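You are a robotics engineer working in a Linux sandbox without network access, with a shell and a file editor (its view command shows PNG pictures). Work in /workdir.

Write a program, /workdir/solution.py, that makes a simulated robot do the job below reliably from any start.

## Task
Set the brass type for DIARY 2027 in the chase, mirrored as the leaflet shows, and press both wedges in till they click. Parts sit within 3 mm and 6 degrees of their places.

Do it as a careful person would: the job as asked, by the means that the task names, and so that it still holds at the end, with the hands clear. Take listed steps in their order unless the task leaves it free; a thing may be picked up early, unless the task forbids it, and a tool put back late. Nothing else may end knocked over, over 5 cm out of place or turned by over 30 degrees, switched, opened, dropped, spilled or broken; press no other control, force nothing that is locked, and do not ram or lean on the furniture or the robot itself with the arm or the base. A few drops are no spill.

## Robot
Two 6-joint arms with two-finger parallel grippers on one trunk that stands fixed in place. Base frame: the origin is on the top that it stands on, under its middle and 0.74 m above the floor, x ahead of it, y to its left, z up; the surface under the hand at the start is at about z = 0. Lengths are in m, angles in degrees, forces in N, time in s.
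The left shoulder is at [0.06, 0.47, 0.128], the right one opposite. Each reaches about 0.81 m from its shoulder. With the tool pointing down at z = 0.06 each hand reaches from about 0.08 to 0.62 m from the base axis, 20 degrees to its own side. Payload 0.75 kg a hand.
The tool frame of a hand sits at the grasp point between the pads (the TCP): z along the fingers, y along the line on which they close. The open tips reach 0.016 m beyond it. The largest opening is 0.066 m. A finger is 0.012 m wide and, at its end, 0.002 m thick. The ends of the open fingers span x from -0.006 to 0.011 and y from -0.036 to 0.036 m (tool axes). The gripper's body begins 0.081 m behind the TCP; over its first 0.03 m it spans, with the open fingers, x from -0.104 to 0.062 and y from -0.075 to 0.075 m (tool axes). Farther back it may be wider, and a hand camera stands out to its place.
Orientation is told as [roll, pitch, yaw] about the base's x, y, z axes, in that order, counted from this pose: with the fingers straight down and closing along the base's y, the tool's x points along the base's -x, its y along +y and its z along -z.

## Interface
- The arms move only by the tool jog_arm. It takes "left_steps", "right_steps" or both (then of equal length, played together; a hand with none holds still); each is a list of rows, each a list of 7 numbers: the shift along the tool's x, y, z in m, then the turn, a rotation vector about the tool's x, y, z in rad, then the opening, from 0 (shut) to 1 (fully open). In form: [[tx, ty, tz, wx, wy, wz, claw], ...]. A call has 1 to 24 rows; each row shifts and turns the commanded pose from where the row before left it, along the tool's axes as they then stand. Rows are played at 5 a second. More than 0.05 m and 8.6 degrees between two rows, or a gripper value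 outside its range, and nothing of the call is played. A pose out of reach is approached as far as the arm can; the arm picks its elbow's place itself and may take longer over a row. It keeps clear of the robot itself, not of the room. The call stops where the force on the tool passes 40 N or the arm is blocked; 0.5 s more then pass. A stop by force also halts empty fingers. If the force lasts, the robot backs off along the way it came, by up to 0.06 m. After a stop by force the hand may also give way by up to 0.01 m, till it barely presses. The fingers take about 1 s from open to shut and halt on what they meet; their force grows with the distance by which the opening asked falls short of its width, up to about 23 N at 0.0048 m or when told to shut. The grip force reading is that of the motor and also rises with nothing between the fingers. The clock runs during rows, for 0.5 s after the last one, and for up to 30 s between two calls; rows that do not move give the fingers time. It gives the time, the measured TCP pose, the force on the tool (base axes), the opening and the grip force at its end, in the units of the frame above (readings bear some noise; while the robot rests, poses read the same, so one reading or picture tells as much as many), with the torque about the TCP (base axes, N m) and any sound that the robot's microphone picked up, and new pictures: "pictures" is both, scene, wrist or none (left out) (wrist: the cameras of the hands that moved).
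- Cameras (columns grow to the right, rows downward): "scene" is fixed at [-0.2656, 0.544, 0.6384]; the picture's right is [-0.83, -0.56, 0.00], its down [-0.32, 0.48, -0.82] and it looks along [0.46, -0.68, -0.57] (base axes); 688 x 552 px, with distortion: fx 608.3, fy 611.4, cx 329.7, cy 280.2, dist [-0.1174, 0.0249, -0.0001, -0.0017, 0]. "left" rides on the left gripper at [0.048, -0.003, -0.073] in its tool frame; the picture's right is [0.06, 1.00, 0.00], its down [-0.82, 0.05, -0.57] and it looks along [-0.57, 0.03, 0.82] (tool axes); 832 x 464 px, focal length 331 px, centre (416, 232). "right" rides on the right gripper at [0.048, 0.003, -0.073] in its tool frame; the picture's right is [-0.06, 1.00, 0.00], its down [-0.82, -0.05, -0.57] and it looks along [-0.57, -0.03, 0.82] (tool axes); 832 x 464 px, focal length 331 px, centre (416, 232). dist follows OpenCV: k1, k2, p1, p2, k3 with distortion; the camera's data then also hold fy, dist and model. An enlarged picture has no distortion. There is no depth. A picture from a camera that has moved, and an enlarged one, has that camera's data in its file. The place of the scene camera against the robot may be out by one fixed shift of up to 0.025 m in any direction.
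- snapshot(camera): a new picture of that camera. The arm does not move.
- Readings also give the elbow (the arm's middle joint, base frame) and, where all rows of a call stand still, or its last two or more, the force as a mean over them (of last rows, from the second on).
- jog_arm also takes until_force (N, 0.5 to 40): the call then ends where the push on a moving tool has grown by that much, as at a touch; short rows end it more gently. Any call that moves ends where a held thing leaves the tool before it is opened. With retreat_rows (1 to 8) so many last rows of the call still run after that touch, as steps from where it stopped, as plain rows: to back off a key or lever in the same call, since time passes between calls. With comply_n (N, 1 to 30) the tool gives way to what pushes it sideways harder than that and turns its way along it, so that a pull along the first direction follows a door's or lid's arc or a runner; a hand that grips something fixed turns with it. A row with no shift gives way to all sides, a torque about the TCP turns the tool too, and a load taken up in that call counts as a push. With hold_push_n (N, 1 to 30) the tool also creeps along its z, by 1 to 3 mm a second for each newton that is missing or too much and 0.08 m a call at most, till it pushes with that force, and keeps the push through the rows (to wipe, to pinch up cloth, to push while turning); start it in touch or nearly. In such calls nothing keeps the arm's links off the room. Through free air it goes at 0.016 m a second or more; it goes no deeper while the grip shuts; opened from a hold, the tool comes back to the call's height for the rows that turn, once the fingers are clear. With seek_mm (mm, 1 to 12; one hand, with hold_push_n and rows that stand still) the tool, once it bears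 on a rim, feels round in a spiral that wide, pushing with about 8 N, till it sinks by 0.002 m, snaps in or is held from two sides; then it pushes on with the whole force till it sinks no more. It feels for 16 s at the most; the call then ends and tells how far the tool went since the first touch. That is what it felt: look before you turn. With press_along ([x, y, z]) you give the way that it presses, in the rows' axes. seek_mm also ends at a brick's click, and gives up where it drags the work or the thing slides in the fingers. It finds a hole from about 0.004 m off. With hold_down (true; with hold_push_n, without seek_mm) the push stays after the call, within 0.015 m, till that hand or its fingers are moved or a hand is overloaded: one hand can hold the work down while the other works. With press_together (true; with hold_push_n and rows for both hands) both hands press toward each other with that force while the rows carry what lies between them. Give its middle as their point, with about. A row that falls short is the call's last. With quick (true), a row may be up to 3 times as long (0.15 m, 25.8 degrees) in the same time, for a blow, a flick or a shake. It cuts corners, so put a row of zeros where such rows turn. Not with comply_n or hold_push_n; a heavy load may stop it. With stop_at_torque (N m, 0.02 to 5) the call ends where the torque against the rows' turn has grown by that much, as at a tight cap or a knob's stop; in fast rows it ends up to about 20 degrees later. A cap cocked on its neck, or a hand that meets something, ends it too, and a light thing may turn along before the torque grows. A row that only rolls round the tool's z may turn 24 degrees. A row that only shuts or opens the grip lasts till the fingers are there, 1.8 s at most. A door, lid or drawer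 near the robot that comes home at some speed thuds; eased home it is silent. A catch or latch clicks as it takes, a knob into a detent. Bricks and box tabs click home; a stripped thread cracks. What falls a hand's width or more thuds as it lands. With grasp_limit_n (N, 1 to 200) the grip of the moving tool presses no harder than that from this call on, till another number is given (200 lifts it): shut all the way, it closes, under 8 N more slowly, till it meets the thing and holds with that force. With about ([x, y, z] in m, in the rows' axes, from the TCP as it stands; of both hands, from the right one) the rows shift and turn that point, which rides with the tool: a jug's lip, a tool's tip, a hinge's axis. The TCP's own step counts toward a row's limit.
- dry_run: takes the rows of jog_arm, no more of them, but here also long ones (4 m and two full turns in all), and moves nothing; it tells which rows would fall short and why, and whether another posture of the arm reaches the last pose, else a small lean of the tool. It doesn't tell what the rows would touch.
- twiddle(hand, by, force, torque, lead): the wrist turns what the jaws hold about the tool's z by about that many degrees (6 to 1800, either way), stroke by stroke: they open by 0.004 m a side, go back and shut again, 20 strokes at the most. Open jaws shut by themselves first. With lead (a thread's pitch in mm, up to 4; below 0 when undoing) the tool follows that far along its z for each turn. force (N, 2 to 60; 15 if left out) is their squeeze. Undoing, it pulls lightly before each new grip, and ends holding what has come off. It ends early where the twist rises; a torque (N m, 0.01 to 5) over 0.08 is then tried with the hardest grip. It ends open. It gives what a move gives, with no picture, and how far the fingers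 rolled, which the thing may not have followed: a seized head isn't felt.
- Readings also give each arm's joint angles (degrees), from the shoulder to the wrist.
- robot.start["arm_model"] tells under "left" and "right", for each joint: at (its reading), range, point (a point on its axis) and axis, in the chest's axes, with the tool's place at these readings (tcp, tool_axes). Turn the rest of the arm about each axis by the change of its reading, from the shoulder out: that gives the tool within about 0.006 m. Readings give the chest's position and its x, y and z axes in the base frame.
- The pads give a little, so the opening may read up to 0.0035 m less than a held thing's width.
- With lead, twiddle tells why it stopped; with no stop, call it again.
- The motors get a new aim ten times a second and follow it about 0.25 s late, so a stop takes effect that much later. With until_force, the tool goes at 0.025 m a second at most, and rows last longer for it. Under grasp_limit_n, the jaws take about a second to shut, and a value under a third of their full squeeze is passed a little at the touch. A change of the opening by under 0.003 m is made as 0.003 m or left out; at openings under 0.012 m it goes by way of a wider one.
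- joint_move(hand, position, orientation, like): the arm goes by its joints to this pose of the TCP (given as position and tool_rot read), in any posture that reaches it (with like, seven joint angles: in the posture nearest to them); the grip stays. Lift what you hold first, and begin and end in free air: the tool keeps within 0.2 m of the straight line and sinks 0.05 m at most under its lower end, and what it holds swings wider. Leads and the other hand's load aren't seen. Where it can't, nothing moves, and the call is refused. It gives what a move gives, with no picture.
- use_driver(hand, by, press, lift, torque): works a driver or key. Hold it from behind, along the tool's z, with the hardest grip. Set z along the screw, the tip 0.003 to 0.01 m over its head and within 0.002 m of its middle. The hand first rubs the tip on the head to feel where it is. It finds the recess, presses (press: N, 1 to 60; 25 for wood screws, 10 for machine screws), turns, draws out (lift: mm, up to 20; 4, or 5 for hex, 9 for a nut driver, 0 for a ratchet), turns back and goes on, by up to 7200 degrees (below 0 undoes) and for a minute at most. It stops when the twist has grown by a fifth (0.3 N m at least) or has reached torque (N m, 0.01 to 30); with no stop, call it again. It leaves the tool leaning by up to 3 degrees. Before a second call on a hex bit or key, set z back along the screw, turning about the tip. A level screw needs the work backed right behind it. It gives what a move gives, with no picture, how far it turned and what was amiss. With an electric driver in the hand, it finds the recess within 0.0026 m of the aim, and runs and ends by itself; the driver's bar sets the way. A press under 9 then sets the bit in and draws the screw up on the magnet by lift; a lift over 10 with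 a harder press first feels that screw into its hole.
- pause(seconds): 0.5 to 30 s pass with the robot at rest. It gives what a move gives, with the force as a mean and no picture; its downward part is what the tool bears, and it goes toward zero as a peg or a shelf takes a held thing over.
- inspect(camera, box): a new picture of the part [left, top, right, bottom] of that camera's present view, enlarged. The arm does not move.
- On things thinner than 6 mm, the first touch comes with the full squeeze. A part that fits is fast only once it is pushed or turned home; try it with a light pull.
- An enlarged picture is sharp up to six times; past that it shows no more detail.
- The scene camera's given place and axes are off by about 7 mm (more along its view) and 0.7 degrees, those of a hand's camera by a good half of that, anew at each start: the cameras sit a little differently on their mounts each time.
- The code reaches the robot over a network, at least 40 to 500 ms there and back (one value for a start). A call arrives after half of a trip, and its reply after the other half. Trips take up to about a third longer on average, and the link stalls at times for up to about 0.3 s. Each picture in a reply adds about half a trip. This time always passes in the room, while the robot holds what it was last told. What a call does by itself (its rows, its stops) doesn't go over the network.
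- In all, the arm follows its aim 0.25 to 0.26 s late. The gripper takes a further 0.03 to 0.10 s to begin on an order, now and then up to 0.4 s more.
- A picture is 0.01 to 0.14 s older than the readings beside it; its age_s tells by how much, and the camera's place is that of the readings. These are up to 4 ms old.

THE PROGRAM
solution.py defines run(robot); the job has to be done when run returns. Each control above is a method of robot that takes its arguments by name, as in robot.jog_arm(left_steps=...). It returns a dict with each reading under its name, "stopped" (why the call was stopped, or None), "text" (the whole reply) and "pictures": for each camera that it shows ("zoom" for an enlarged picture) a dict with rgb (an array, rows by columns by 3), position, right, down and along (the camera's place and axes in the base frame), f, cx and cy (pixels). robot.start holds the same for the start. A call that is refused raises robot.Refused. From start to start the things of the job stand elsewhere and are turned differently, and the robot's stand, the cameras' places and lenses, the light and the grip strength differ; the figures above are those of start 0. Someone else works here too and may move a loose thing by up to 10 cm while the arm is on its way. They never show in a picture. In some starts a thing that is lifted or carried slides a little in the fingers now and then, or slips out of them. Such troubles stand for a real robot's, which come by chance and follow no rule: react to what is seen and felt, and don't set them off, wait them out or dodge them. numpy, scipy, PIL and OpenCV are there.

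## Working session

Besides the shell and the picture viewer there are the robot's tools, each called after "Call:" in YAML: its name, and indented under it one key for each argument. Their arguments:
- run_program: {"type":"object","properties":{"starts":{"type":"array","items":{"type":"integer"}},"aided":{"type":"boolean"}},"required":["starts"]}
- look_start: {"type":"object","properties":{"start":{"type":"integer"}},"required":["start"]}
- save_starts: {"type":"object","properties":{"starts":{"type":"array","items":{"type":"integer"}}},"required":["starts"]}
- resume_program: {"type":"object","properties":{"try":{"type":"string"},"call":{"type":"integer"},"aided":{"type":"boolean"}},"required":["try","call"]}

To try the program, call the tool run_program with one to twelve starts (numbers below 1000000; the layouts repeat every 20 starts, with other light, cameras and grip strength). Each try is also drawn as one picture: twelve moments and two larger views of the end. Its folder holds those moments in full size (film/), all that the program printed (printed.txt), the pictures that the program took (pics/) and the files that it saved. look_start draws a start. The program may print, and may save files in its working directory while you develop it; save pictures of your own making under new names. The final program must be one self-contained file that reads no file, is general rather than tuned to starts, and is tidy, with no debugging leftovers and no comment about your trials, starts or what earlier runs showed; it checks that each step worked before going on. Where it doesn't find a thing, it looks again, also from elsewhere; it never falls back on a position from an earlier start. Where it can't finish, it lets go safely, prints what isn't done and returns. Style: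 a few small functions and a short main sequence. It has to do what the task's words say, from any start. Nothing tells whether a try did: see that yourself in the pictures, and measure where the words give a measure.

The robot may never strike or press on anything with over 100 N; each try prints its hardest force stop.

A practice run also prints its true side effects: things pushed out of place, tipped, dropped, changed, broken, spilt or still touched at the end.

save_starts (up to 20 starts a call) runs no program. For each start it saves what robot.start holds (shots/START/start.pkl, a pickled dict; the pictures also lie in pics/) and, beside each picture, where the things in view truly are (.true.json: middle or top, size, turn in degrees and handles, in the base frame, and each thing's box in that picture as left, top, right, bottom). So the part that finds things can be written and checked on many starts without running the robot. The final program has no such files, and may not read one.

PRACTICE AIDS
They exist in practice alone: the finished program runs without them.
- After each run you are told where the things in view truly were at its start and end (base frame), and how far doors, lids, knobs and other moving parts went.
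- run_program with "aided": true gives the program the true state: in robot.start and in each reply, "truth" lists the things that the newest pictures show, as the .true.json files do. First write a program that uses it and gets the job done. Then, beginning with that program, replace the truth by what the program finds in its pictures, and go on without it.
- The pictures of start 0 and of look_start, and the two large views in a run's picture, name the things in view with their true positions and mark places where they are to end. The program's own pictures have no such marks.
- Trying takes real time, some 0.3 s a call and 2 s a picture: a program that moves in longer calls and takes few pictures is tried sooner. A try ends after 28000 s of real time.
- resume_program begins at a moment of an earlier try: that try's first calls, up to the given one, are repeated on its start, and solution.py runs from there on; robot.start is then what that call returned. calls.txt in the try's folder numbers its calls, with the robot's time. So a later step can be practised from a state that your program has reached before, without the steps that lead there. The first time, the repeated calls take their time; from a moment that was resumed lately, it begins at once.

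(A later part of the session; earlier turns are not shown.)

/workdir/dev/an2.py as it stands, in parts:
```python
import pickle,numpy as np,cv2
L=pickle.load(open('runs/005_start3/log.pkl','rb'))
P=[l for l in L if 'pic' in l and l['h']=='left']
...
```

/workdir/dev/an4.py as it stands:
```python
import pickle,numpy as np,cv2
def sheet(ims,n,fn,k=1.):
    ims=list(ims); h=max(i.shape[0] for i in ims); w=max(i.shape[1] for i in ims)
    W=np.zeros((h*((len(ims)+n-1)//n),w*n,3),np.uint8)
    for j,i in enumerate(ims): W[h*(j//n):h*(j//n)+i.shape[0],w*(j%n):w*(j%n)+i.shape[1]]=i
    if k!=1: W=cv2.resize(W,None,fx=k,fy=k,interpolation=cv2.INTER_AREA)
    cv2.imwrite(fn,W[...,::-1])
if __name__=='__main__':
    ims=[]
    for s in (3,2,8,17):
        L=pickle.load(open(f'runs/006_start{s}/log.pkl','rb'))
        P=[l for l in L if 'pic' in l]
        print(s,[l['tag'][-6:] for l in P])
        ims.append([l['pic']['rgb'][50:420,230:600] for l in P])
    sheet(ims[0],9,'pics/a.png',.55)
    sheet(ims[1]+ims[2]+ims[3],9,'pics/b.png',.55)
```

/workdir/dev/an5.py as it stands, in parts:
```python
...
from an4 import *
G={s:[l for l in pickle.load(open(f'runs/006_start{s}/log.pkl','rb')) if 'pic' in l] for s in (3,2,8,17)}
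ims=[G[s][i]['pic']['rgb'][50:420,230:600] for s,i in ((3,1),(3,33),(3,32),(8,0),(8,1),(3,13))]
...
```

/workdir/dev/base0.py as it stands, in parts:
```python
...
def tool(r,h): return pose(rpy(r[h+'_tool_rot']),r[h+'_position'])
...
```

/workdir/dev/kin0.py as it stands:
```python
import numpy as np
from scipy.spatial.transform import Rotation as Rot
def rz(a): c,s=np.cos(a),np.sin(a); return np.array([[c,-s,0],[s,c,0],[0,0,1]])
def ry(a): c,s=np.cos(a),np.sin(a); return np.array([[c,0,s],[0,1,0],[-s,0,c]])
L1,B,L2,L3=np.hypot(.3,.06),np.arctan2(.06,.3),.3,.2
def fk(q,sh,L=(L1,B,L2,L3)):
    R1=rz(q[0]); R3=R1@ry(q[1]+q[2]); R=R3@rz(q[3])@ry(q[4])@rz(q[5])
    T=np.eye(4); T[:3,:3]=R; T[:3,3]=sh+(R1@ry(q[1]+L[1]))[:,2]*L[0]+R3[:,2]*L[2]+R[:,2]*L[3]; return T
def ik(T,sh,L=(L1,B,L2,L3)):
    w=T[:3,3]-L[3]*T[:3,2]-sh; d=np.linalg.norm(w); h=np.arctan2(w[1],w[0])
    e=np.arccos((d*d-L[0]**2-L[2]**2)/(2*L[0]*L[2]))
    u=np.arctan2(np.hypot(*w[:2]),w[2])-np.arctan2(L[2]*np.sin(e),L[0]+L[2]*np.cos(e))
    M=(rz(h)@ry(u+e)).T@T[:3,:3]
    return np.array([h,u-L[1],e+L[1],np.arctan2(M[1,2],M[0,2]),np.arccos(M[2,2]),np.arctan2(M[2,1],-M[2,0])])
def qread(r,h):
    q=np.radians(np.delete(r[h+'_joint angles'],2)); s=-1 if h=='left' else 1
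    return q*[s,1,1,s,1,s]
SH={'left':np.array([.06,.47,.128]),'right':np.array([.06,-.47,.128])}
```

View /workdir/pics/a.png

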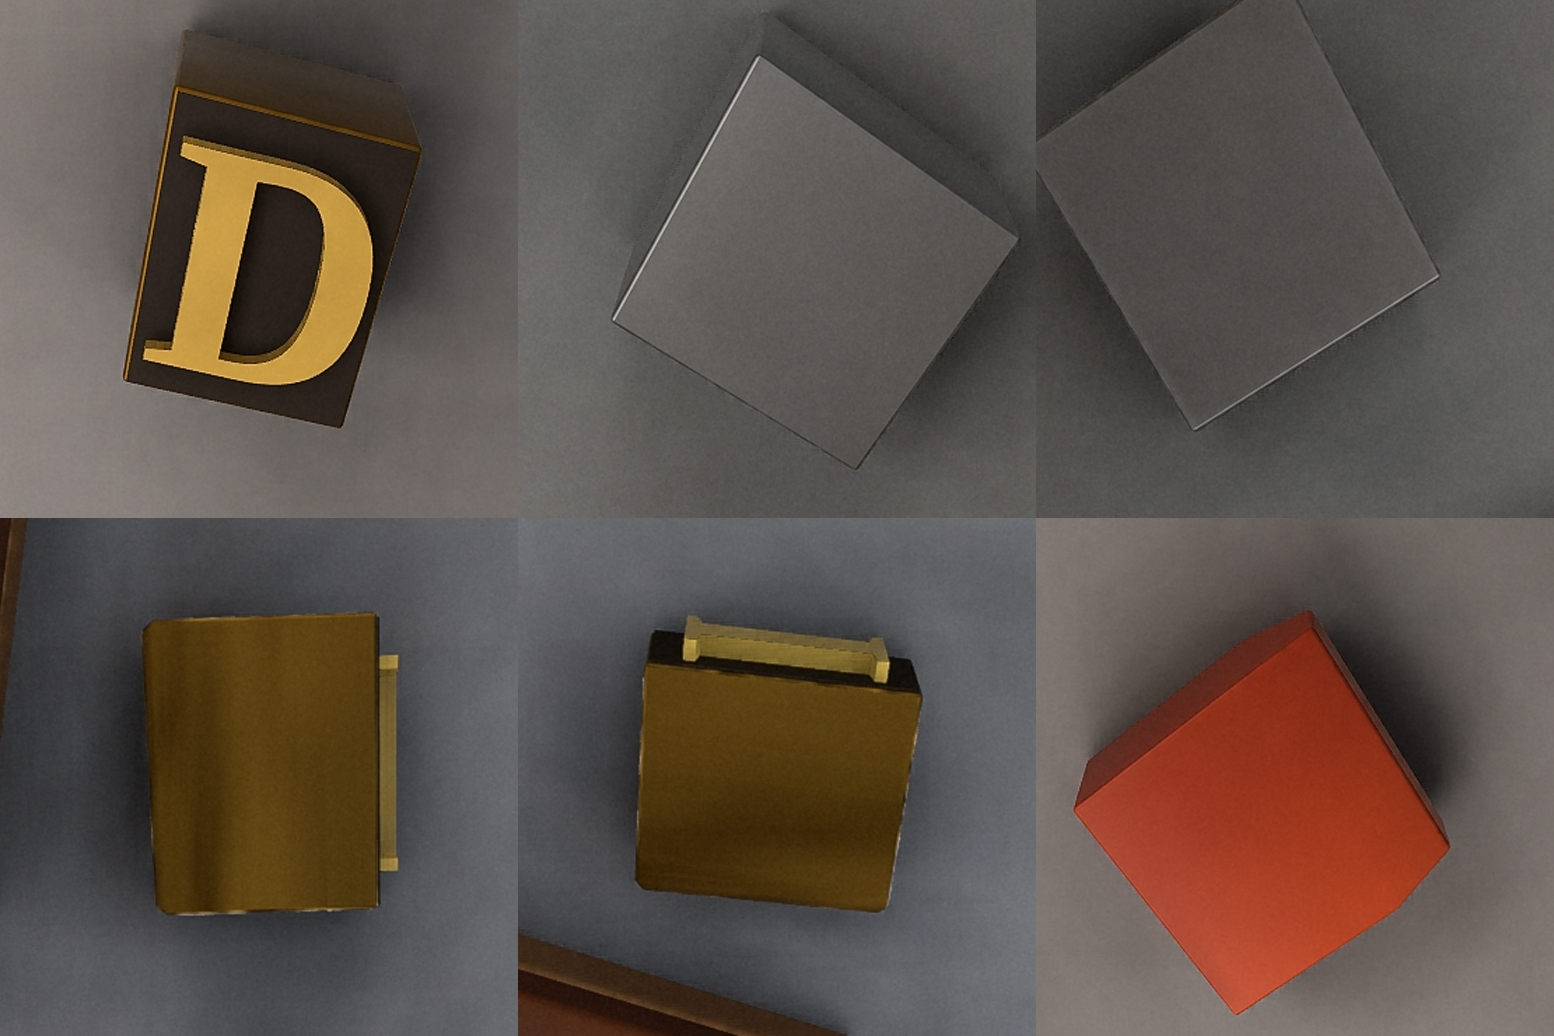

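```bash
mkdir -p /workdir/parts; cd /workdir; cat > parts/10_geometry.py <<'E'


# ---------------------------------------------------------------- geometry

MM = 1e-3
DEG = np.pi / 180
X, Y, Z = np.eye(3)


def pose(rotation=np.eye(3), position=(0, 0, 0)):
    matrix = np.eye(4)
    matrix[:3, :3] = rotation
    matrix[:3, 3] = position
    return matrix


def rotation_of(vector):
    return cv2.Rodrigues(np.asarray(vector, float))[0]


def vector_of(matrix):
    return Rotation.from_matrix(matrix[:3, :3]).as_rotvec()


def shift(x=0.0, y=0.0, z=0.0):
    return pose(position=(x, y, z))


def turn(axis, angle):
    return pose(rotation_of(axis * angle))


def inverse(matrix):
    return pose(matrix[:3, :3].T, -matrix[:3, :3].T @ matrix[:3, 3])


def apply(matrix, points):
    return np.asarray(points) @ matrix[:3, :3].T + matrix[:3, 3]


def nudge(matrix, step):
    """Shifts a pose by step[:3] and turns it about its own origin by step[3:]."""
    return pose(rotation_of(step[3:]) @ matrix[:3, :3], matrix[:3, 3] + step[:3])


def step_between(a, b):
    return np.r_[b[:3, 3] - a[:3, 3], vector_of(b @ inverse(a))]


def gap_between(a, b):
    step = step_between(a, b)
    return norm(step[:3]), norm(step[3:])


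def unit(vectors):
    return vectors / np.maximum(norm(vectors, axis=-1, keepdims=True), 1e-12)


def corners(low, high):
    return np.array(list(itertools.product(*zip(low, high))))
E
cat > parts/00_head.py <<'E'
"""Sets DIARY 2027 in the chase and locks both lines with their wedges."""
import itertools
import re
from types import SimpleNamespace

import cv2
import numpy as np
from numpy.linalg import norm
from scipy.spatial import ConvexHull
from scipy.spatial.transform import Rotation
E
cat > parts/30_fit.py <<'E'


# ---------------------------------------------------------------- fitting shapes to pictures

class View:
    """A hand camera's picture, with that camera's pose in the base frame."""

    def __init__(self, picture, camera):
        self.rgb, self.f, self.camera = picture["rgb"], picture["f"], camera
        self.centre = np.array([picture["cx"], picture["cy"]]) - 0.5
        self.smooth = cv2.GaussianBlur(self.rgb.astype(np.float32), (0, 0), 0.7)
        self.log = np.log(self.smooth + 20)
        self.free = np.ones(self.rgb.shape[:2], np.uint8)

    def pixel(self, points):
        """Pixels of points that are given in the camera's frame."""
        return points[..., :2] / np.maximum(points[..., 2:], 1e-4) * self.f + self.centre

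    def on_plane(self, pixels, height):
        flat = (np.asarray(pixels, float) - self.centre) / self.f
        rays = np.concatenate([flat, np.ones_like(flat[..., :1])], -1) @ self.camera[:3, :3].T
        eye = self.camera[:3, 3]
        return eye + rays * (height - eye[2]) / np.minimum(rays[..., 2:], -1e-3)

    def hide(self, points):
        outline = cv2.convexHull(self.pixel(points).astype(np.int32))
        cv2.fillConvexPoly(self.free, outline, 0)


def sample(image, pixels, mode=cv2.INTER_LINEAR):
    grid = pixels.reshape(len(pixels), -1, 2).astype(np.float32)
    return cv2.remap(image, grid, None, mode).reshape(pixels.shape[:-1] + image.shape[2:])


def behind(points, box):
    """Tells which points of the camera's frame lie behind a box (pose, low, high)."""
    to_box = inverse(box[0])
    eye = to_box[:3, 3]
    rays = apply(to_box, points) - eye + 1e-12
    crossings = np.array([(box[1] - eye) / rays, (box[2] - eye) / rays])
    enter, leave = crossings.min(0).max(1), crossings.max(0).min(1)
    return (enter < leave) & (enter < 1) & (leave > 0)


def visible_edges(view, edges, place, boxes):
    """Gives the middles, picture tangents, expected contrasts and weights of the edges in view."""
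    middle, along, left, right, outline, crease = edges[:, :18].reshape(-1, 6, 3).transpose(1, 0, 2)
    sight = unit(inverse(place)[:3, 3] - middle)
    sees_left, sees_right = (left * sight).sum(1) > 0.03, (right * sight).sum(1) > 0.03
    contrast = np.where((sees_left & sees_right)[:, None], crease, outline * np.where(sees_left, 1, -1)[:, None])
    points = apply(place, middle)
    tangent = view.pixel(apply(place, middle + along / 2)) - view.pixel(apply(place, middle - along / 2))
    keep = (sees_left | sees_right) & (points[:, 2] > 0.02) & (norm(tangent, axis=1) > 0.4)
    keep &= sample(view.free, view.pixel(points), cv2.INTER_NEAREST) > 0
    for box in boxes:
        keep &= ~behind(points, box)
    return points[keep], tangent[keep], contrast[keep], edges[keep, 18]


def edge_peaks(view, pixels, tangent, normal, contrast, reach, faint):
    """Looks across each edge for the steps in the picture that could be it."""
    pitch = max(0.5, reach / 30)
    across = np.arange(-int(reach / pitch) - 3, int(reach / pitch) + 4) * pitch
    grid = (pixels[:, None, None] + across[:, None, None] * normal[:, None, None]
            + np.linspace(-0.42, 0.42, 7)[:, None] * tangent[:, None, None])
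    slope = np.gradient(sample(view.log, grid).mean(2), pitch, axis=1)
    slope -= 0.7 * cv2.blur(slope, (int(12 / pitch) | 1, 1))
    energy = cv2.GaussianBlur((slope ** 2).mean(2), (int(4 / pitch) | 1, 1), 1 / pitch)
    signed = np.maximum((slope * contrast[:, None]).sum(2), 0)
    response = np.where(contrast.any(1)[:, None], signed, np.sqrt(energy))
    clear = cv2.erode(sample(view.free, grid, cv2.INTER_NEAREST).min(2), np.ones((1, 7), np.uint8))
    before, here, after = response[:, :-2], response[:, 1:-1], response[:, 2:]
    strength = here / (here + faint) * ((here > before) & (here >= after)) * clear[:, 1:-1]
    offset = across[1:-1] + pitch * 0.5 * (before - after) / np.minimum(before - 2 * here + after, -1e-9)
    best = np.argsort(-strength, axis=1)[:, :5]
    return np.take_along_axis(offset, best, 1), np.take_along_axis(strength, best, 1) ** 2


def consensus(offset, strength, weight, jacobian, prior, pull, reach, floor, tries):
    """Finds, from many starts, the step of the pose that puts most edges on a peak."""
    rng = np.random.default_rng(0)
    spread = np.linalg.inv(prior + jacobian.T @ jacobian / len(jacobian) / (0.35 * reach) ** 2 * 3)
    steps = rng.multivariate_normal(np.zeros(6), spread, tries, method="cholesky")
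    steps[0] = 0
    outer = (jacobian[:, :, None] * jacobian[:, None]).reshape(-1, 36)
    for width in np.geomspace(max(0.3 * reach, floor), floor, 7).tolist() + [floor] * 2:
        miss = offset - (steps @ jacobian.T)[..., None]
        fit = strength / (1 + (miss / width) ** 2) ** 2
        pick = fit.argmax(2)
        trust = fit.max(2) * weight / width ** 2
        aim = offset[np.arange(len(offset)), pick]
        information = (trust @ outer).reshape(-1, 6, 6) + prior
        steps = np.linalg.solve(information, ((trust * aim) @ jacobian + prior @ pull)[..., None])[..., 0]
    support = (fit.max(2) * weight).sum(1)
    best = np.argmax(support - 0.5 * np.einsum("mi,ij,mj->m", steps - pull, prior, steps - pull))
    return steps[best], support[best], information[best]


def fit_shape(view, shape, guess, reach=3 * MM, spread=(10 * MM, 6 * DEG), boxes=(), tries=24):
    """Refines the pose of a shape in the camera's frame until its edges lie on those in the picture."""
    prior = np.diag(1 / np.repeat(spread, 3) ** 2) if np.size(spread) == 2 else spread
    found = SimpleNamespace(pose=guess, score=0.0, seen=0.0, information=prior)
    for reach in (reach, max(reach / 3, 0.8 * MM), 0.6 * MM):
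        points, tangent, contrast, weight = visible_edges(view, shape.edges, found.pose, boxes)
        if len(points) < 8:
            found.score = 0.0
            break
        normal = unit(tangent[:, ::-1] * [-1, 1])
        scale = view.f / points[:, 2].mean()
        pixels = max(reach * scale, 3.0)
        offset, strength = edge_peaks(view, view.pixel(points), tangent, normal, contrast, pixels, shape.faint)
        slope = np.c_[normal, -(normal * points[:, :2]).sum(1) / points[:, 2]] * view.f / points[:, 2:]
        jacobian = np.c_[slope, np.cross(points - found.pose[:3, 3], slope)]
        step, support, found.information = consensus(
            offset, strength, weight, jacobian, prior, step_between(found.pose, guess),
            pixels, max(1.0, shape.slack * scale), tries)
        found.pose, found.score, found.seen = nudge(found.pose, step), support / weight.sum(), weight.sum()
        tries = max(1, tries // 4)
    return found
E
cat > parts/20_shapes.py <<'E'


# ---------------------------------------------------------------- shapes

ANY = np.zeros(3)
DARKER = np.array([-0.4, -0.4, -0.2])
LESS_RED = np.array([-1.0, 1.0, 0.0])


def edge_rows(a, b, left, right, outline, crease, length, weight=1.0):
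    """Cuts an edge into short pieces.

    Seen from outside, the face with the normal `left` lies to the left of a -> b. `outline` and
    `crease` say how the colour changes on leaving that face, when one face or both are in view.
    """
    a, b = np.asarray(a, float), np.asarray(b, float)
    count = max(1, round(norm(b - a) / length))
    along = (b - a) / count
    return [np.r_[a + along * (k + 0.5), along, left, right, outline, crease, weight * min(1, norm(along) / length)]
            for k in range(count)]


def ring(points):
    return zip(points, np.roll(points, -1, 0))


def rectangle(x0, x1, y0, y1, z):
    return np.array([[x0, y0, z], [x1, y0, z], [x1, y1, z], [x0, y1, z]])


def flat_edges(points, contrast, length, weight=1.0):
    return [row for a, b in ring(points) for row in edge_rows(a, b, Z, Z, contrast, contrast, length, weight)]


def chase_shape():
    """The top of the chase: two end bars, three long bars and the HEAD label."""
    bevel = 0.2
    bars = [(-70.5, -54.5, -48, 48), (54.5, 70.5, -48, 48),
            (-54.5, 54.5, -48, -36), (-54.5, 54.5, -10, 10), (-54.5, 54.5, 36, 48)]
    rows = flat_edges(rectangle(-30, 30, 37, 47, 20.1) * MM, LESS_RED, 5 * MM)
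    for x0, x1, y0, y1 in bars:
        rows += flat_edges(rectangle(x0 + bevel, x1 - bevel, y0 + bevel, y1 - bevel, 20) * MM, DARKER, 7 * MM)
    return SimpleNamespace(edges=np.array(rows), faint=0.02, slack=0.2 * MM)
E
cat > dev/load.py <<'E'
import glob,pickle,sys,time
for f in sorted(glob.glob('/workdir/parts/*.py')):
    exec(compile(open(f).read(),f,'exec'))
sys.path.insert(0,'/workdir/dev')
from an4 import sheet
np.set_printoptions(suppress=True,linewidth=200)
def camread(p):
    u,_,vt=np.linalg.svd(np.c_[p['right'],p['down'],p['along']]); return pose(u@vt,p['position'])
def overlay(v,shape,T,im=None,col=(0,255,0),k=2,boxes=()):
    if im is None: im=cv2.resize(v.rgb,None,fx=k,fy=k,interpolation=cv2.INTER_CUBIC)
    P,t,c,w=visible_edges(v,shape.edges,T,boxes)
    a=(v.pixel(P)-.3*t+.5)*k-.5; b=(v.pixel(P)+.3*t+.5)*k-.5
    for p,q in zip(a,b): cv2.line(im,tuple(np.int32(p*16).tolist()),tuple(np.int32(q*16).tolist()),col,1,cv2.LINE_AA,4)
    return im
E
cat > dev/an3.py <<'E'
exec(open('/workdir/dev/load.py').read())
L=pickle.load(open('runs/005_start3/log.pkl','rb'))
S=chase_shape()
C=shift(.236,.064)@turn(Z,-75*DEG)
out=[]; ims=[]; t0=time.time()
for l in L:
    if l['tag']!='chase': continue
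    v=View(l['pic'],camread(l['pic'])); v.free[335:]=0
    r=v.rgb.astype(int); red=((r[...,0]>2.5*r[...,1])&(r[...,0]>2.5*r[...,2])&(r[...,0]>100)&(r[...,1]<1.35*r[...,2])).astype(np.uint8)
    red=cv2.morphologyEx(red,cv2.MORPH_CLOSE,np.ones((9,9),np.uint8))
    cs=cv2.findContours(red,cv2.RETR_EXTERNAL,cv2.CHAIN_APPROX_NONE)[0]
    if not cs: continue
    c=max(cs,key=cv2.contourArea)[:,0]
    W=v.on_plane(c,.02); (x,y),(w,h),a=cv2.minAreaRect(np.float32(W[:,:2]*1e3))
    if max(w,h)<50: continue
    a=np.radians(a+(90 if h>w else 0)); 
    if np.cos(a+np.radians(75))<0: a+=np.pi
    T=inverse(v.camera)@shift(x/1e3,y/1e3)@turn(Z,a)@shift(0,-.042,0)
    F=fit_shape(v,S,T,8*MM,tries=48); T=F.pose
    Tc=C@inverse(T)
    print(l['h'],round(F.score,2),np.round(step_between(v.camera,Tc)*np.repeat([1e3,1/DEG],3),1),np.round(np.sqrt(np.diag(np.linalg.inv(F.information)))*np.repeat([1e3,1/DEG],3),2))
    out.append(dict(h=l['h'],T=T,cam=v.camera,r=l['r'],cmd=l['cmd'],q=F.score,info=F.information)); ims.append(overlay(v,S,T))
print((time.time()-t0)/len(out))
pickle.dump(out,open('dev/chasefits.pkl','wb'))
sheet([ims[2][:,300:1400],ims[0][:,300:1400]],2,'pics/a.png',.8)
E
python3 dev/an3.py
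```

```text
left 0.43 [-0.9 -0.7  0.3 -1.4 -0.7 -1.1] [0.12 0.22 0.48 0.3  0.31 0.19]
left 0.55 [-1.4  0.5  5.  -2.8 -1.2 -1.9] [0.09 0.23 0.37 0.45 0.38 0.19]
left 0.56 [-5.8 -1.6  3.7 -2.3 -0.6 -1.5] [0.09 0.12 0.25 0.4  0.45 0.21]
left 0.52 [-6.9 -3.   5.  -1.9 -2.1 -0.8] [0.08 0.18 0.23 0.44 0.4  0.17]
left 0.51 [-6.3 -3.4  6.2 -2.6 -1.5 -1.6] [0.09 0.17 0.25 0.49 0.36 0.17]
left 0.51 [-1.1 -4.7  5.3 -2.1 -1.  -1.7] [0.09 0.2  0.21 0.63 0.29 0.15]
left 0.48 [ 2.5 -3.8 10.2 -2.4  2.5 -2.4] [0.12 0.19 0.33 0.51 0.35 0.15]
left 0.53 [-2.2 -1.4  2.4 -1.3 -0.8 -1.8] [0.09 0.13 0.21 0.48 0.3  0.22]
left 0.48 [-6.8 -5.5  4.2 -2.4 -1.1 -1.2] [0.07 0.22 0.23 0.5  0.25 0.24]
left 0.46 [-5.9 -4.1  6.7 -1.6 -2.7 -0.5] [0.07 0.41 0.48 0.42 0.4  0.18]
left 0.44 [-5.6 -3.4  6.  -1.3 -2.9 -0.3] [0.07 0.38 0.42 0.37 0.31 0.13]
left 0.46 [-23.3  -7.3   4.6  -1.   -5.   -1.4] [0.11 0.22 0.25 0.46 0.32 0.17]
left 0.55 [-3.7  0.8  2.1 -2.   0.4 -1.7] [0.09 0.18 0.18 0.51 0.38 0.17]
left 0.56 [-6.7 -1.   4.  -2.5 -0.8 -1.5] [0.08 0.13 0.22 0.39 0.45 0.22]
left 0.5 [-7.  -1.9  3.1 -1.7 -2.5 -0.4] [0.07 0.19 0.31 0.33 0.27 0.12]
left 0.5 [-5.4 -3.5  3.5 -1.2 -2.1 -0.6] [0.06 0.16 0.23 0.33 0.22 0.14]
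left 0.47 [-0.9 -3.4  4.8 -2.3 -1.8 -1.4] [0.08 0.16 0.24 0.4  0.23 0.15]
left 0.5 [-6.7 -4.8  4.3 -2.3 -1.1 -1.4] [0.06 0.17 0.16 0.58 0.23 0.13]
left 0.57 [ 2.1  1.   2.6 -1.7  0.6 -1.8] [0.16 0.23 0.32 0.42 0.53 0.37]
left 0.52 [-8.5  0.8  3.9 -3.  -1.  -1.7] [0.08 0.12 0.21 0.39 0.41 0.22]
left 0.53 [-3.7 -4.   6.1 -0.9 -2.5 -0.7] [0.06 0.3  0.18 0.42 0.38 0.1 ]
left 0.51 [-4.7 -3.3  3.2 -0.9 -2.1 -0.5] [0.07 0.16 0.28 0.28 0.2  0.13]
left 0.52 [ 5.2  1.8  8.  -4.   1.7 -2. ] [0.21 0.28 0.34 0.68 0.67 0.39]
left 0.48 [ 3.1 -4.2  7.6 -2.8  2.2 -1.9] [0.14 0.24 0.26 0.62 0.45 0.31]
left 0.54 [-5.9 -2.7  5.  -2.1 -1.4 -1.3] [0.1  0.17 0.37 0.37 0.47 0.2 ]
left 0.55 [-4.  -7.1  5.2 -1.9 -1.  -1.7] [0.16 0.29 0.25 0.62 0.52 0.34]
left 0.48 [-4.1 -5.7  7.2 -1.4 -2.7 -0.9] [0.13 0.32 0.53 0.39 0.47 0.2 ]
left 0.53 [-3.2 -7.5  6.  -1.7 -0.3 -2.1] [0.07 0.23 0.17 0.48 0.33 0.2 ]
right 0.48 [ 3.5 -3.7 -3.5  1.3  0.6  2.7] [0.09 0.24 0.34 0.4  0.3  0.13]
right 0.52 [ 2.6 -3.  -2.8  1.5 -0.6  1.9] [0.08 0.17 0.29 0.28 0.26 0.1 ]
right 0.49 [-2.6 -1.1 -4.4 -0.1  0.1  2.5] [0.07 0.16 0.3  0.35 0.28 0.17]
right 0.53 [ 3.9 -5.2 -3.8  0.7  0.7  3. ] [0.07 0.14 0.18 0.52 0.38 0.18]
right 0.52 [ 6.4  1.6 -2.3 -0.5  1.   3. ] [0.09 0.11 0.33 0.42 0.33 0.17]
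right 0.56 [ 5.  -5.2 -4.6 -0.5  1.4  3.1] [0.12 0.13 0.36 0.65 0.43 0.23]
right 0.52 [-1.8 -1.  -5.7 -0.8  0.6  3. ] [0.09 0.18 0.24 0.58 0.47 0.23]
right 0.51 [ 2.  -6.4 -3.8  1.   0.4  2.6] [0.08 0.21 0.16 0.55 0.36 0.17]
right 0.52 [-1.8 -0.5 -6.  -0.9  0.6  2.9] [0.08 0.17 0.21 0.5  0.42 0.22]
right 0.48 [-0.6  1.5 -4.6 -0.6  0.3  2.3] [0.05 0.14 0.15 0.33 0.17 0.16]
right 0.49 [-2.3 -3.6 -3.   0.7 -0.8  2.3] [0.11 0.17 0.37 0.43 0.51 0.12]
right 0.54 [ 3.9 -4.3 -4.9 -1.   1.5  2.9] [0.14 0.26 0.32 0.57 0.51 0.31]
right 0.53 [ 2.7 -4.1 -3.6  0.5  0.5  2.8] [0.11 0.2  0.2  0.6  0.44 0.18]
right 0.39 [ 6.4 -7.4 -7.2  1.7  0.1  2.7] [0.05 0.11 0.22 0.25 0.21 0.14]
right 0.48 [ 6.3 -2.  -3.2 -0.   0.8  2.8] [0.06 0.1  0.22 0.3  0.32 0.18]
right 0.54 [ 3.2 -3.9 -4.3 -0.   0.8  2.9] [0.18 0.18 0.3  0.64 0.66 0.26]
right 0.53 [ 2.4 -2.6 -4.6 -0.4  0.5  2.6] [0.2  0.22 0.32 0.63 0.72 0.21]
right 0.55 [-1.1  0.3 -6.1 -0.8  1.1  3.2] [0.08 0.13 0.19 0.42 0.39 0.2 ]
right 0.55 [ 5.9 -4.2 -3.3  0.3  1.1  3.2] [0.11 0.15 0.24 0.61 0.5  0.22]
right 0.51 [ 6.7  6.7 -1.6 -1.4  1.3  3.2] [0.09 0.12 0.33 0.6  0.33 0.18]
right 0.51 [ 1.4 -5.2 -3.8  1.2 -0.5  2. ] [0.07 0.3  0.16 0.41 0.33 0.11]
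right 0.47 [-0.6 -4.2 -2.2  1.4 -0.5  2.2] [0.1  0.23 0.33 0.35 0.32 0.11]
right 0.48 [ 7.   1.8 -2.4 -0.5  1.1  3.1] [0.08 0.11 0.29 0.44 0.38 0.18]
right 0.51 [ 6.4 -3.9 -3.5 -0.5  1.4  3. ] [0.07 0.1  0.25 0.5  0.38 0.19]
right 0.47 [ 5.8 -2.  -3.2 -0.4  0.9  2.8] [0.06 0.12 0.21 0.39 0.39 0.21]
0.044093082535941644
```

```bash
cd /workdir; cat > dev/an6.py <<'E'
exec(open('/workdir/dev/load.py').read())
from kin0 import fk,ik,SH,qread,rz,ry
from base0 import tool
from scipy.optimize import least_squares
O=pickle.load(open('dev/chasefits.pkl','rb'))
LL=(np.hypot(.3,.06),np.arctan2(.06,.3),.3,.1997)
C=shift(.236,.064)@turn(Z,-75*DEG)
U=np.repeat([1e3,1/DEG],3)
for h in SH:
    D=[o for o in O if o['h']==h]
    Xs=[inverse(tool(o['r'],h))@o['cam'] for o in D]
    Xr=nudge(Xs[0],np.mean([step_between(Xs[0],x) for x in Xs],0))
    print(h,np.round(Xr,4).tolist(),np.round(np.std([step_between(Xr,x) for x in Xs],0)*U,2))
    Q=[ik(o['cam']@inverse(Xr),SH[h],LL) for o in D]
    print('q diff',np.round(np.mean([q-qread(o['r'],h) for q,o in zip(Q,D)],0)/DEG,2))
    def model(p,q):
        g=np.array([0,np.sin(q[1]+.2)*.6+.4*np.sin(q[1]+q[2]),np.sin(q[1]+q[2]),0,0,0])
        return fk(q+p[:6]+p[12:18]*g,SH[h],LL)@nudge(Xr,p[6:12])
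    for name,sg in (('offsets',np.r_[[3*DEG]*6,[.004]*3,[.4*DEG]*3,[1e-9]*6,1e-3,1e-3,.5*DEG]),('flex',np.r_[[3*DEG]*6,[.004]*3,[.4*DEG]*3,[2*DEG]*6,1e-3,1e-3,.5*DEG])):
        def res(z):
            p=z*sg; Cc=nudge(C,np.array([p[18],p[19],0,0,0,p[20]]))
            return np.array([step_between(inverse(model(p,q))@Cc,o['T'])*U for q,o in zip(Q,D)])
        r=least_squares(lambda z:np.r_[(res(z)/[.5,.5,.5,.4,.4,.2]).ravel(),z],np.zeros(21),loss='soft_l1')
        p=r.x*sg; R=res(r.x)
        print(name,np.round(p[:6]/DEG,2),np.round(p[6:12]*U,2),np.round(p[13:15]/DEG,2),np.round(1.48*np.median(np.abs(R),0),2),np.round(np.abs(R).max(0),1))
E
python3 dev/an6.py
```

```text
left [[0.0579, -0.817, -0.5737, 0.0474], [0.9983, 0.0475, 0.0331, -0.0029], [0.0002, -0.5747, 0.8184, -0.0725], [0.0, 0.0, 0.0, 1.0]] [0.37 0.36 0.26 0.05 0.05 0.03]
q diff [ 0.05 -0.13  0.18  0.01 -0.08 -0.  ]
offsets [-0.82 -0.59  0.27  0.11 -1.94  0.83] [ 3.29  0.1  -0.34  0.22  0.22  0.01] [0. 0.] [0.3  0.43 0.36 0.42 0.47 0.24] [1.  2.3 1.9 4.2 2.7 1.7]
flex [-0.84 -0.47 -0.17  0.12 -1.98  0.78] [ 3.22  0.09 -0.42  0.22  0.24  0.01] [-0.19  0.47] [0.26 0.4  0.39 0.44 0.49 0.24] [1.3 2.2 1.6 4.2 2.7 1.7]
right [[-0.0612, -0.8162, -0.5745, 0.0476], [0.9981, -0.0503, -0.0349, 0.0031], [-0.0004, -0.5756, 0.8177, -0.073], [0.0, 0.0, 0.0, 1.0]] [0.39 0.32 0.16 0.06 0.05 0.04]
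q diff [-0.03 -0.03  0.   -0.08  0.06  0.03]
offsets [-0.63  0.1   0.26  1.26  0.37 -3.84] [-4.13  0.65  1.64  0.08  0.09 -0.05] [0. 0.] [0.15 0.18 0.3  0.22 0.34 0.11] [0.4 0.6 2.  1.  1.7 0.7]
flex [-0.64 -0.26  0.55  1.26  0.33 -3.81] [-4.13  0.63  1.63  0.07  0.08 -0.05] [ 0.34 -0.15] [0.12 0.15 0.22 0.21 0.33 0.11] [0.3 0.6 2.1 1.  1.7 0.7]
```

View /workdir/pics/a.png

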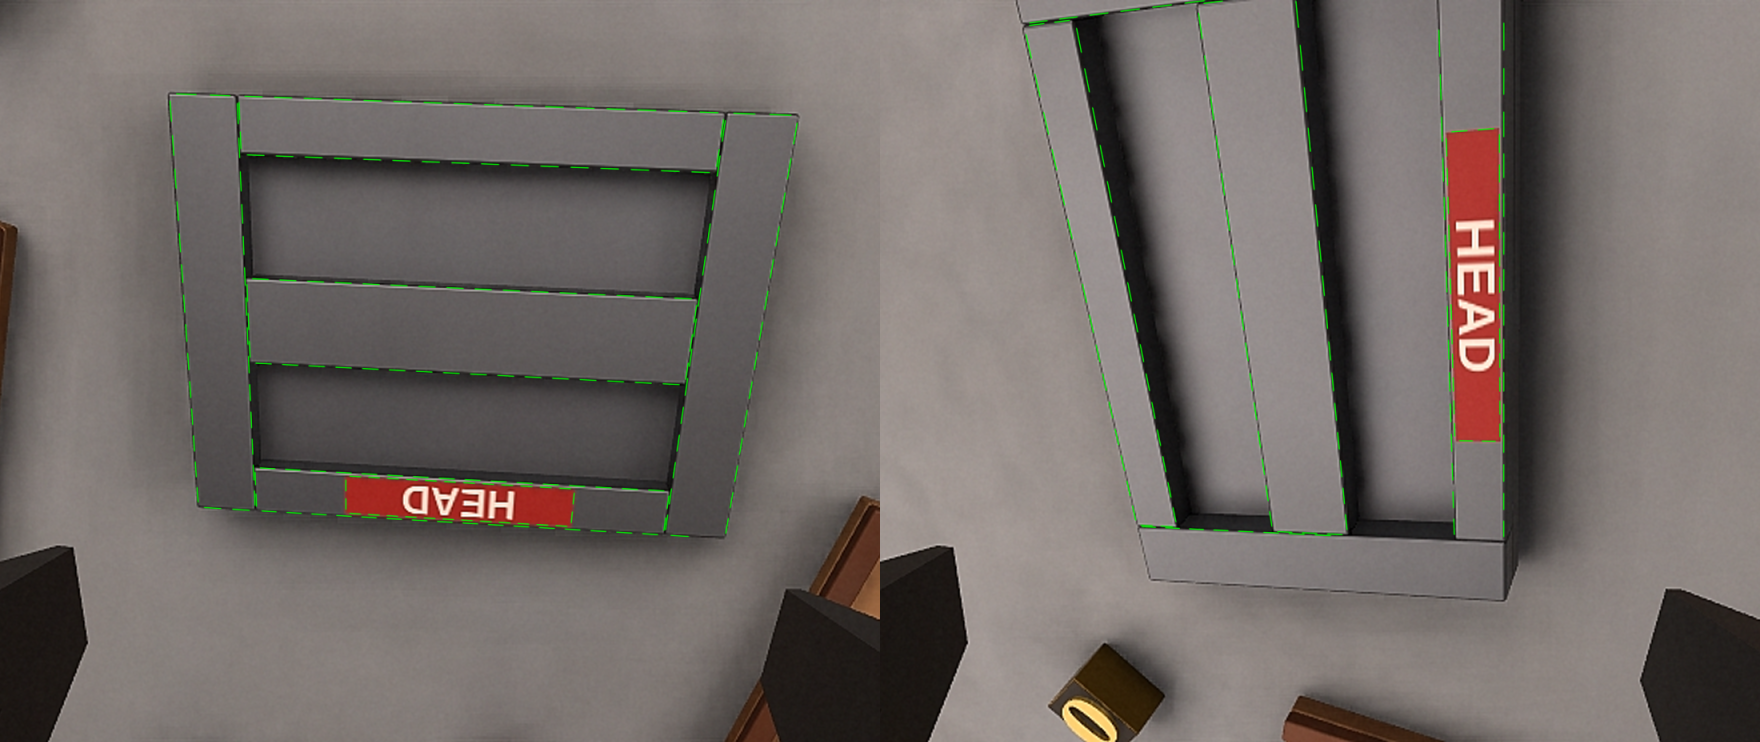

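```bash
cd /workdir; cat >> dev/an6.py <<'E'
    for q,o in zip(Q,D): o['Tm']=inverse(model(p,q))@nudge(C,np.array([p[18],p[19],0,0,0,p[20]]))
pickle.dump(O,open('dev/chasefits2.pkl','wb'))
E
python3 dev/an6.py >/dev/null; cat > dev/an7.py <<'E'
exec(open('/workdir/dev/load.py').read())
O=pickle.load(open('dev/chasefits2.pkl','rb'))
L=[l for l in pickle.load(open('runs/005_start3/log.pkl','rb')) if l['tag']=='chase']
# rectified profiles across each long edge, by the side from which it is seen
res={}
for o in O:
    l=[l for l in L if np.allclose(l['pic']['position'],o['cam'][:3,3])][0]
    v=View(l['pic'],o['cam']); v.free[335:]=0; T=o['Tm']
    F=fit_shape(v,chase_shape(),T,1*MM,spread=(.3*MM,.15*DEG)); T=F.pose
    eye=inverse(T)[:3,3]
    for name,ax,c,sg,lo,hi in [('y-48',1,-48,-1,-50,50),('y-36',1,-36,1,-50,50),('y-10',1,-10,-1,-50,50),('y10',1,10,1,-50,50),('y36',1,36,-1,32,50),('y48',1,48,1,32,50),('l37',1,37,-1,-28,28),('l47',1,47,1,-28,28),('lx30',0,30,1,38,46),('lx-30',0,-30,-1,38,46),('x70',0,70.5,1,-45,45),('x-70',0,-70.5,-1,-45,45),('x54',0,54.5,-1,-34,-12),('x-54',0,-54.5,1,-34,-12),('s54',0,54.5,-1,-8,8),('s-54',0,-54.5,1,-8,8)]:
        s=np.arange(-1.5,1.51,.05); t=np.linspace(lo,hi,40)
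        P=np.zeros((40,len(s),3)); P[...,ax]=c+sg*s; P[...,1-ax]=t[:,None]; P[...,2]=20
        px=v.pixel(apply(T,P*MM)); ok=sample(v.free,px,0).min(1)>0
        if ok.sum()<10: continue
        pr=sample(v.log,px)[ok].mean(0); g=np.gradient(pr,axis=0)@(LESS_RED if name[0]=='l' else DARKER)
        facing=(eye[ax]/MM-c)*sg/(eye[2]/MM-20)
        res.setdefault(name,[]).append((facing,s[g.argmax()]))
for k,r in res.items():
    r=np.array(r); print(k,*[f'{np.median(r[m,1]):.2f}±{1.48*np.median(np.abs(r[m,1]-np.median(r[m,1]))):.2f}({m.sum()})' if m.any() else '-' for m in (r[:,0]<-.2,(r[:,0]>-.2)&(r[:,0]<0),(r[:,0]>0)&(r[:,0]<.2),r[:,0]>.2)])
E
python3 dev/an7.py
```

```text
y-48 -0.20±0.07(29) -0.20±0.04(20) -0.20±0.00(3) -
y-36 - -0.70±0.00(10) -0.75±0.07(22) -0.80±0.07(21)
y-10 -0.35±0.07(11) -0.25±0.07(19) -0.20±0.07(21) -0.22±0.04(2)
y10 -0.60±0.00(9) -0.65±0.07(22) -0.70±0.00(15) -0.65±0.07(7)
y36 -0.55±0.15(3) -0.40±0.07(7) -0.25±0.07(18) -0.20±0.07(16)
y48 -0.57±0.11(18) -0.60±0.07(13) -0.55±0.07(7) -
l37 -0.10±0.15(2) -0.05±0.04(8) 0.00±0.07(19) -0.10±0.07(23)
l47 0.25±0.30(25) 0.00±0.07(17) -0.05±0.07(8) -
lx30 0.20±0.22(15) 0.10±0.07(15) 0.00±0.15(11) -0.10±0.15(4)
lx-30 0.15±0.15(19) 0.08±0.07(10) -0.05±0.07(5) -
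x54 -0.40±0.00(1) -0.50±0.07(7) -0.45±0.07(17) -0.40±0.00(13)
x-54 - -0.50±0.07(6) -0.40±0.07(5) -0.30±0.04(18)
x70 -0.30±0.07(19) -0.25±0.00(9) -0.20±0.00(2) -0.20±0.00(1)
x-70 -0.35±0.22(21) -0.25±0.07(5) -0.15±0.00(1) -
s54 -0.40±0.00(1) -0.42±0.04(8) -0.45±0.07(19) -0.45±0.07(16)
s-54 - -0.50±0.04(4) -0.50±0.04(6) -0.40±0.07(18)
```

```bash
cd /workdir; sed -i 's/    bevel = 0.2/    bevel = 0.45/' parts/20_shapes.py; cat > dev/an8.py <<'E'
exec(open('/workdir/dev/load.py').read())
from scipy.optimize import least_squares
G={s:[l for l in pickle.load(open(f'runs/006_start{s}/log.pkl','rb')) if 'pic' in l] for s in (3,2,8,17)}
sel={'D':(3,0),'I':(3,3),'A':(3,6),'Y':(3,9),'E':(3,18),'0':(3,23),'2':(3,26),'7':(3,29),'6':(3,35),'R':(2,0),'P':(2,9)}
ims=[]; OUT={}
for n,(s,i) in sel.items():
    l=G[s][i]; t=l['thing']; v=View(l['pic'],camread(l['pic'])); w=t['size'][0]/MM; z0=t['foot_top_z'][0]
    r=v.smooth; gold=(r[...,1]-r[...,2]>60)&(r[...,1]>.72*r[...,0])
    nn,lab,st,ce=cv2.connectedComponentsWithStats(gold.astype(np.uint8))
    k=1+np.argmin(norm(ce[1:]-[416,232],axis=1)+1e4*(st[1:,4]<1500))
    W=v.on_plane(np.argwhere(lab==k)[:,::-1],z0+.023); R=turn(Z,t['yaw']*DEG); q=W@R[:3,:3]; c=R[:3,:3]@((q.min(0)+q.max(0))/2)
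    T=inverse(v.camera)@shift(c[0],c[1],z0)@R
    best=None
    for ww in np.arange(w-.6,w+.61,.1):
        S=SimpleNamespace(edges=np.array(flat_edges(rectangle(-ww/2+.4,ww/2-.4,-12.1,12.1,21.4)*MM,-DARKER,2*MM)),faint=.03,slack=.05*MM)
        F=fit_shape(v,S,T,2.5*MM,spread=(5*MM,2*DEG),tries=40)
        if best is None or F.score>best[0].score: best=(F,ww)
    F,ww=best
    g=np.arange(-14,14,.05)+.025; xx,yy=np.meshgrid(g,-g)
    im=sample(v.rgb,v.pixel(apply(F.pose,np.dstack([xx,yy,xx*0+23])*MM)),cv2.INTER_CUBIC)
    OUT[n]=im.copy()
    print(n,w,round(ww,1),round(F.score,2),np.round(step_between(T,F.pose)*np.repeat([1e3,1/DEG],3),1))
    im=sample(v.rgb,v.pixel(apply(F.pose,np.dstack([xx,yy,xx*0+21.4])*MM)),cv2.INTER_CUBIC)
    for x in (-ww/2,ww/2):
        for y in (-12.5,12.5): cv2.drawMarker(im,(int(280+x*20),int(280-y*20)),(0,255,0),0,20,1)
    ims.append(im)
pickle.dump(OUT,open('dev/glyphims.pkl','wb'))
sheet(ims,4,'pics/a.png',.7)
E
python3 dev/an8.py
```

```text
D 21.0 20.7 0.71 [-0.   0.5 -1.2  0.   0.8 -0.9]
I 11.0 10.9 0.75 [-0.2  0.1  0.6 -0.   0.6 -1.7]
A 21.0 21.0 0.64 [ 0.1  0.9 -2.   0.4  0.9 -0.9]
Y 20.0 19.8 0.74 [-0.  -0.8  1.3 -0.   0.5 -1.4]
E 19.0 18.6 0.77 [-0.   0.3 -1.3  0.3  0.6 -1.4]
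0 18.0 17.5 0.73 [-0.6  3.8 -9.  -0.1 -1.7  2.5]
2 18.0 17.4 0.72 [ 0.2  2.6 -7.2  0.8 -0.9  1.9]
7 18.0 17.6 0.7 [ 0.1  1.6 -4.4 -0.3 -1.1  2.2]
6 18.0 17.4 0.72 [-0.7  3.  -6.8 -0.2 -1.5  2.5]
R 21.0 21.6 0.47 [-1.   0.6 -0.4 -0.2  1.5 -3.4]
P 18.0 18.1 0.43 [-0.7  1.8 -0.8  0.4  1.5 -3.5]
```

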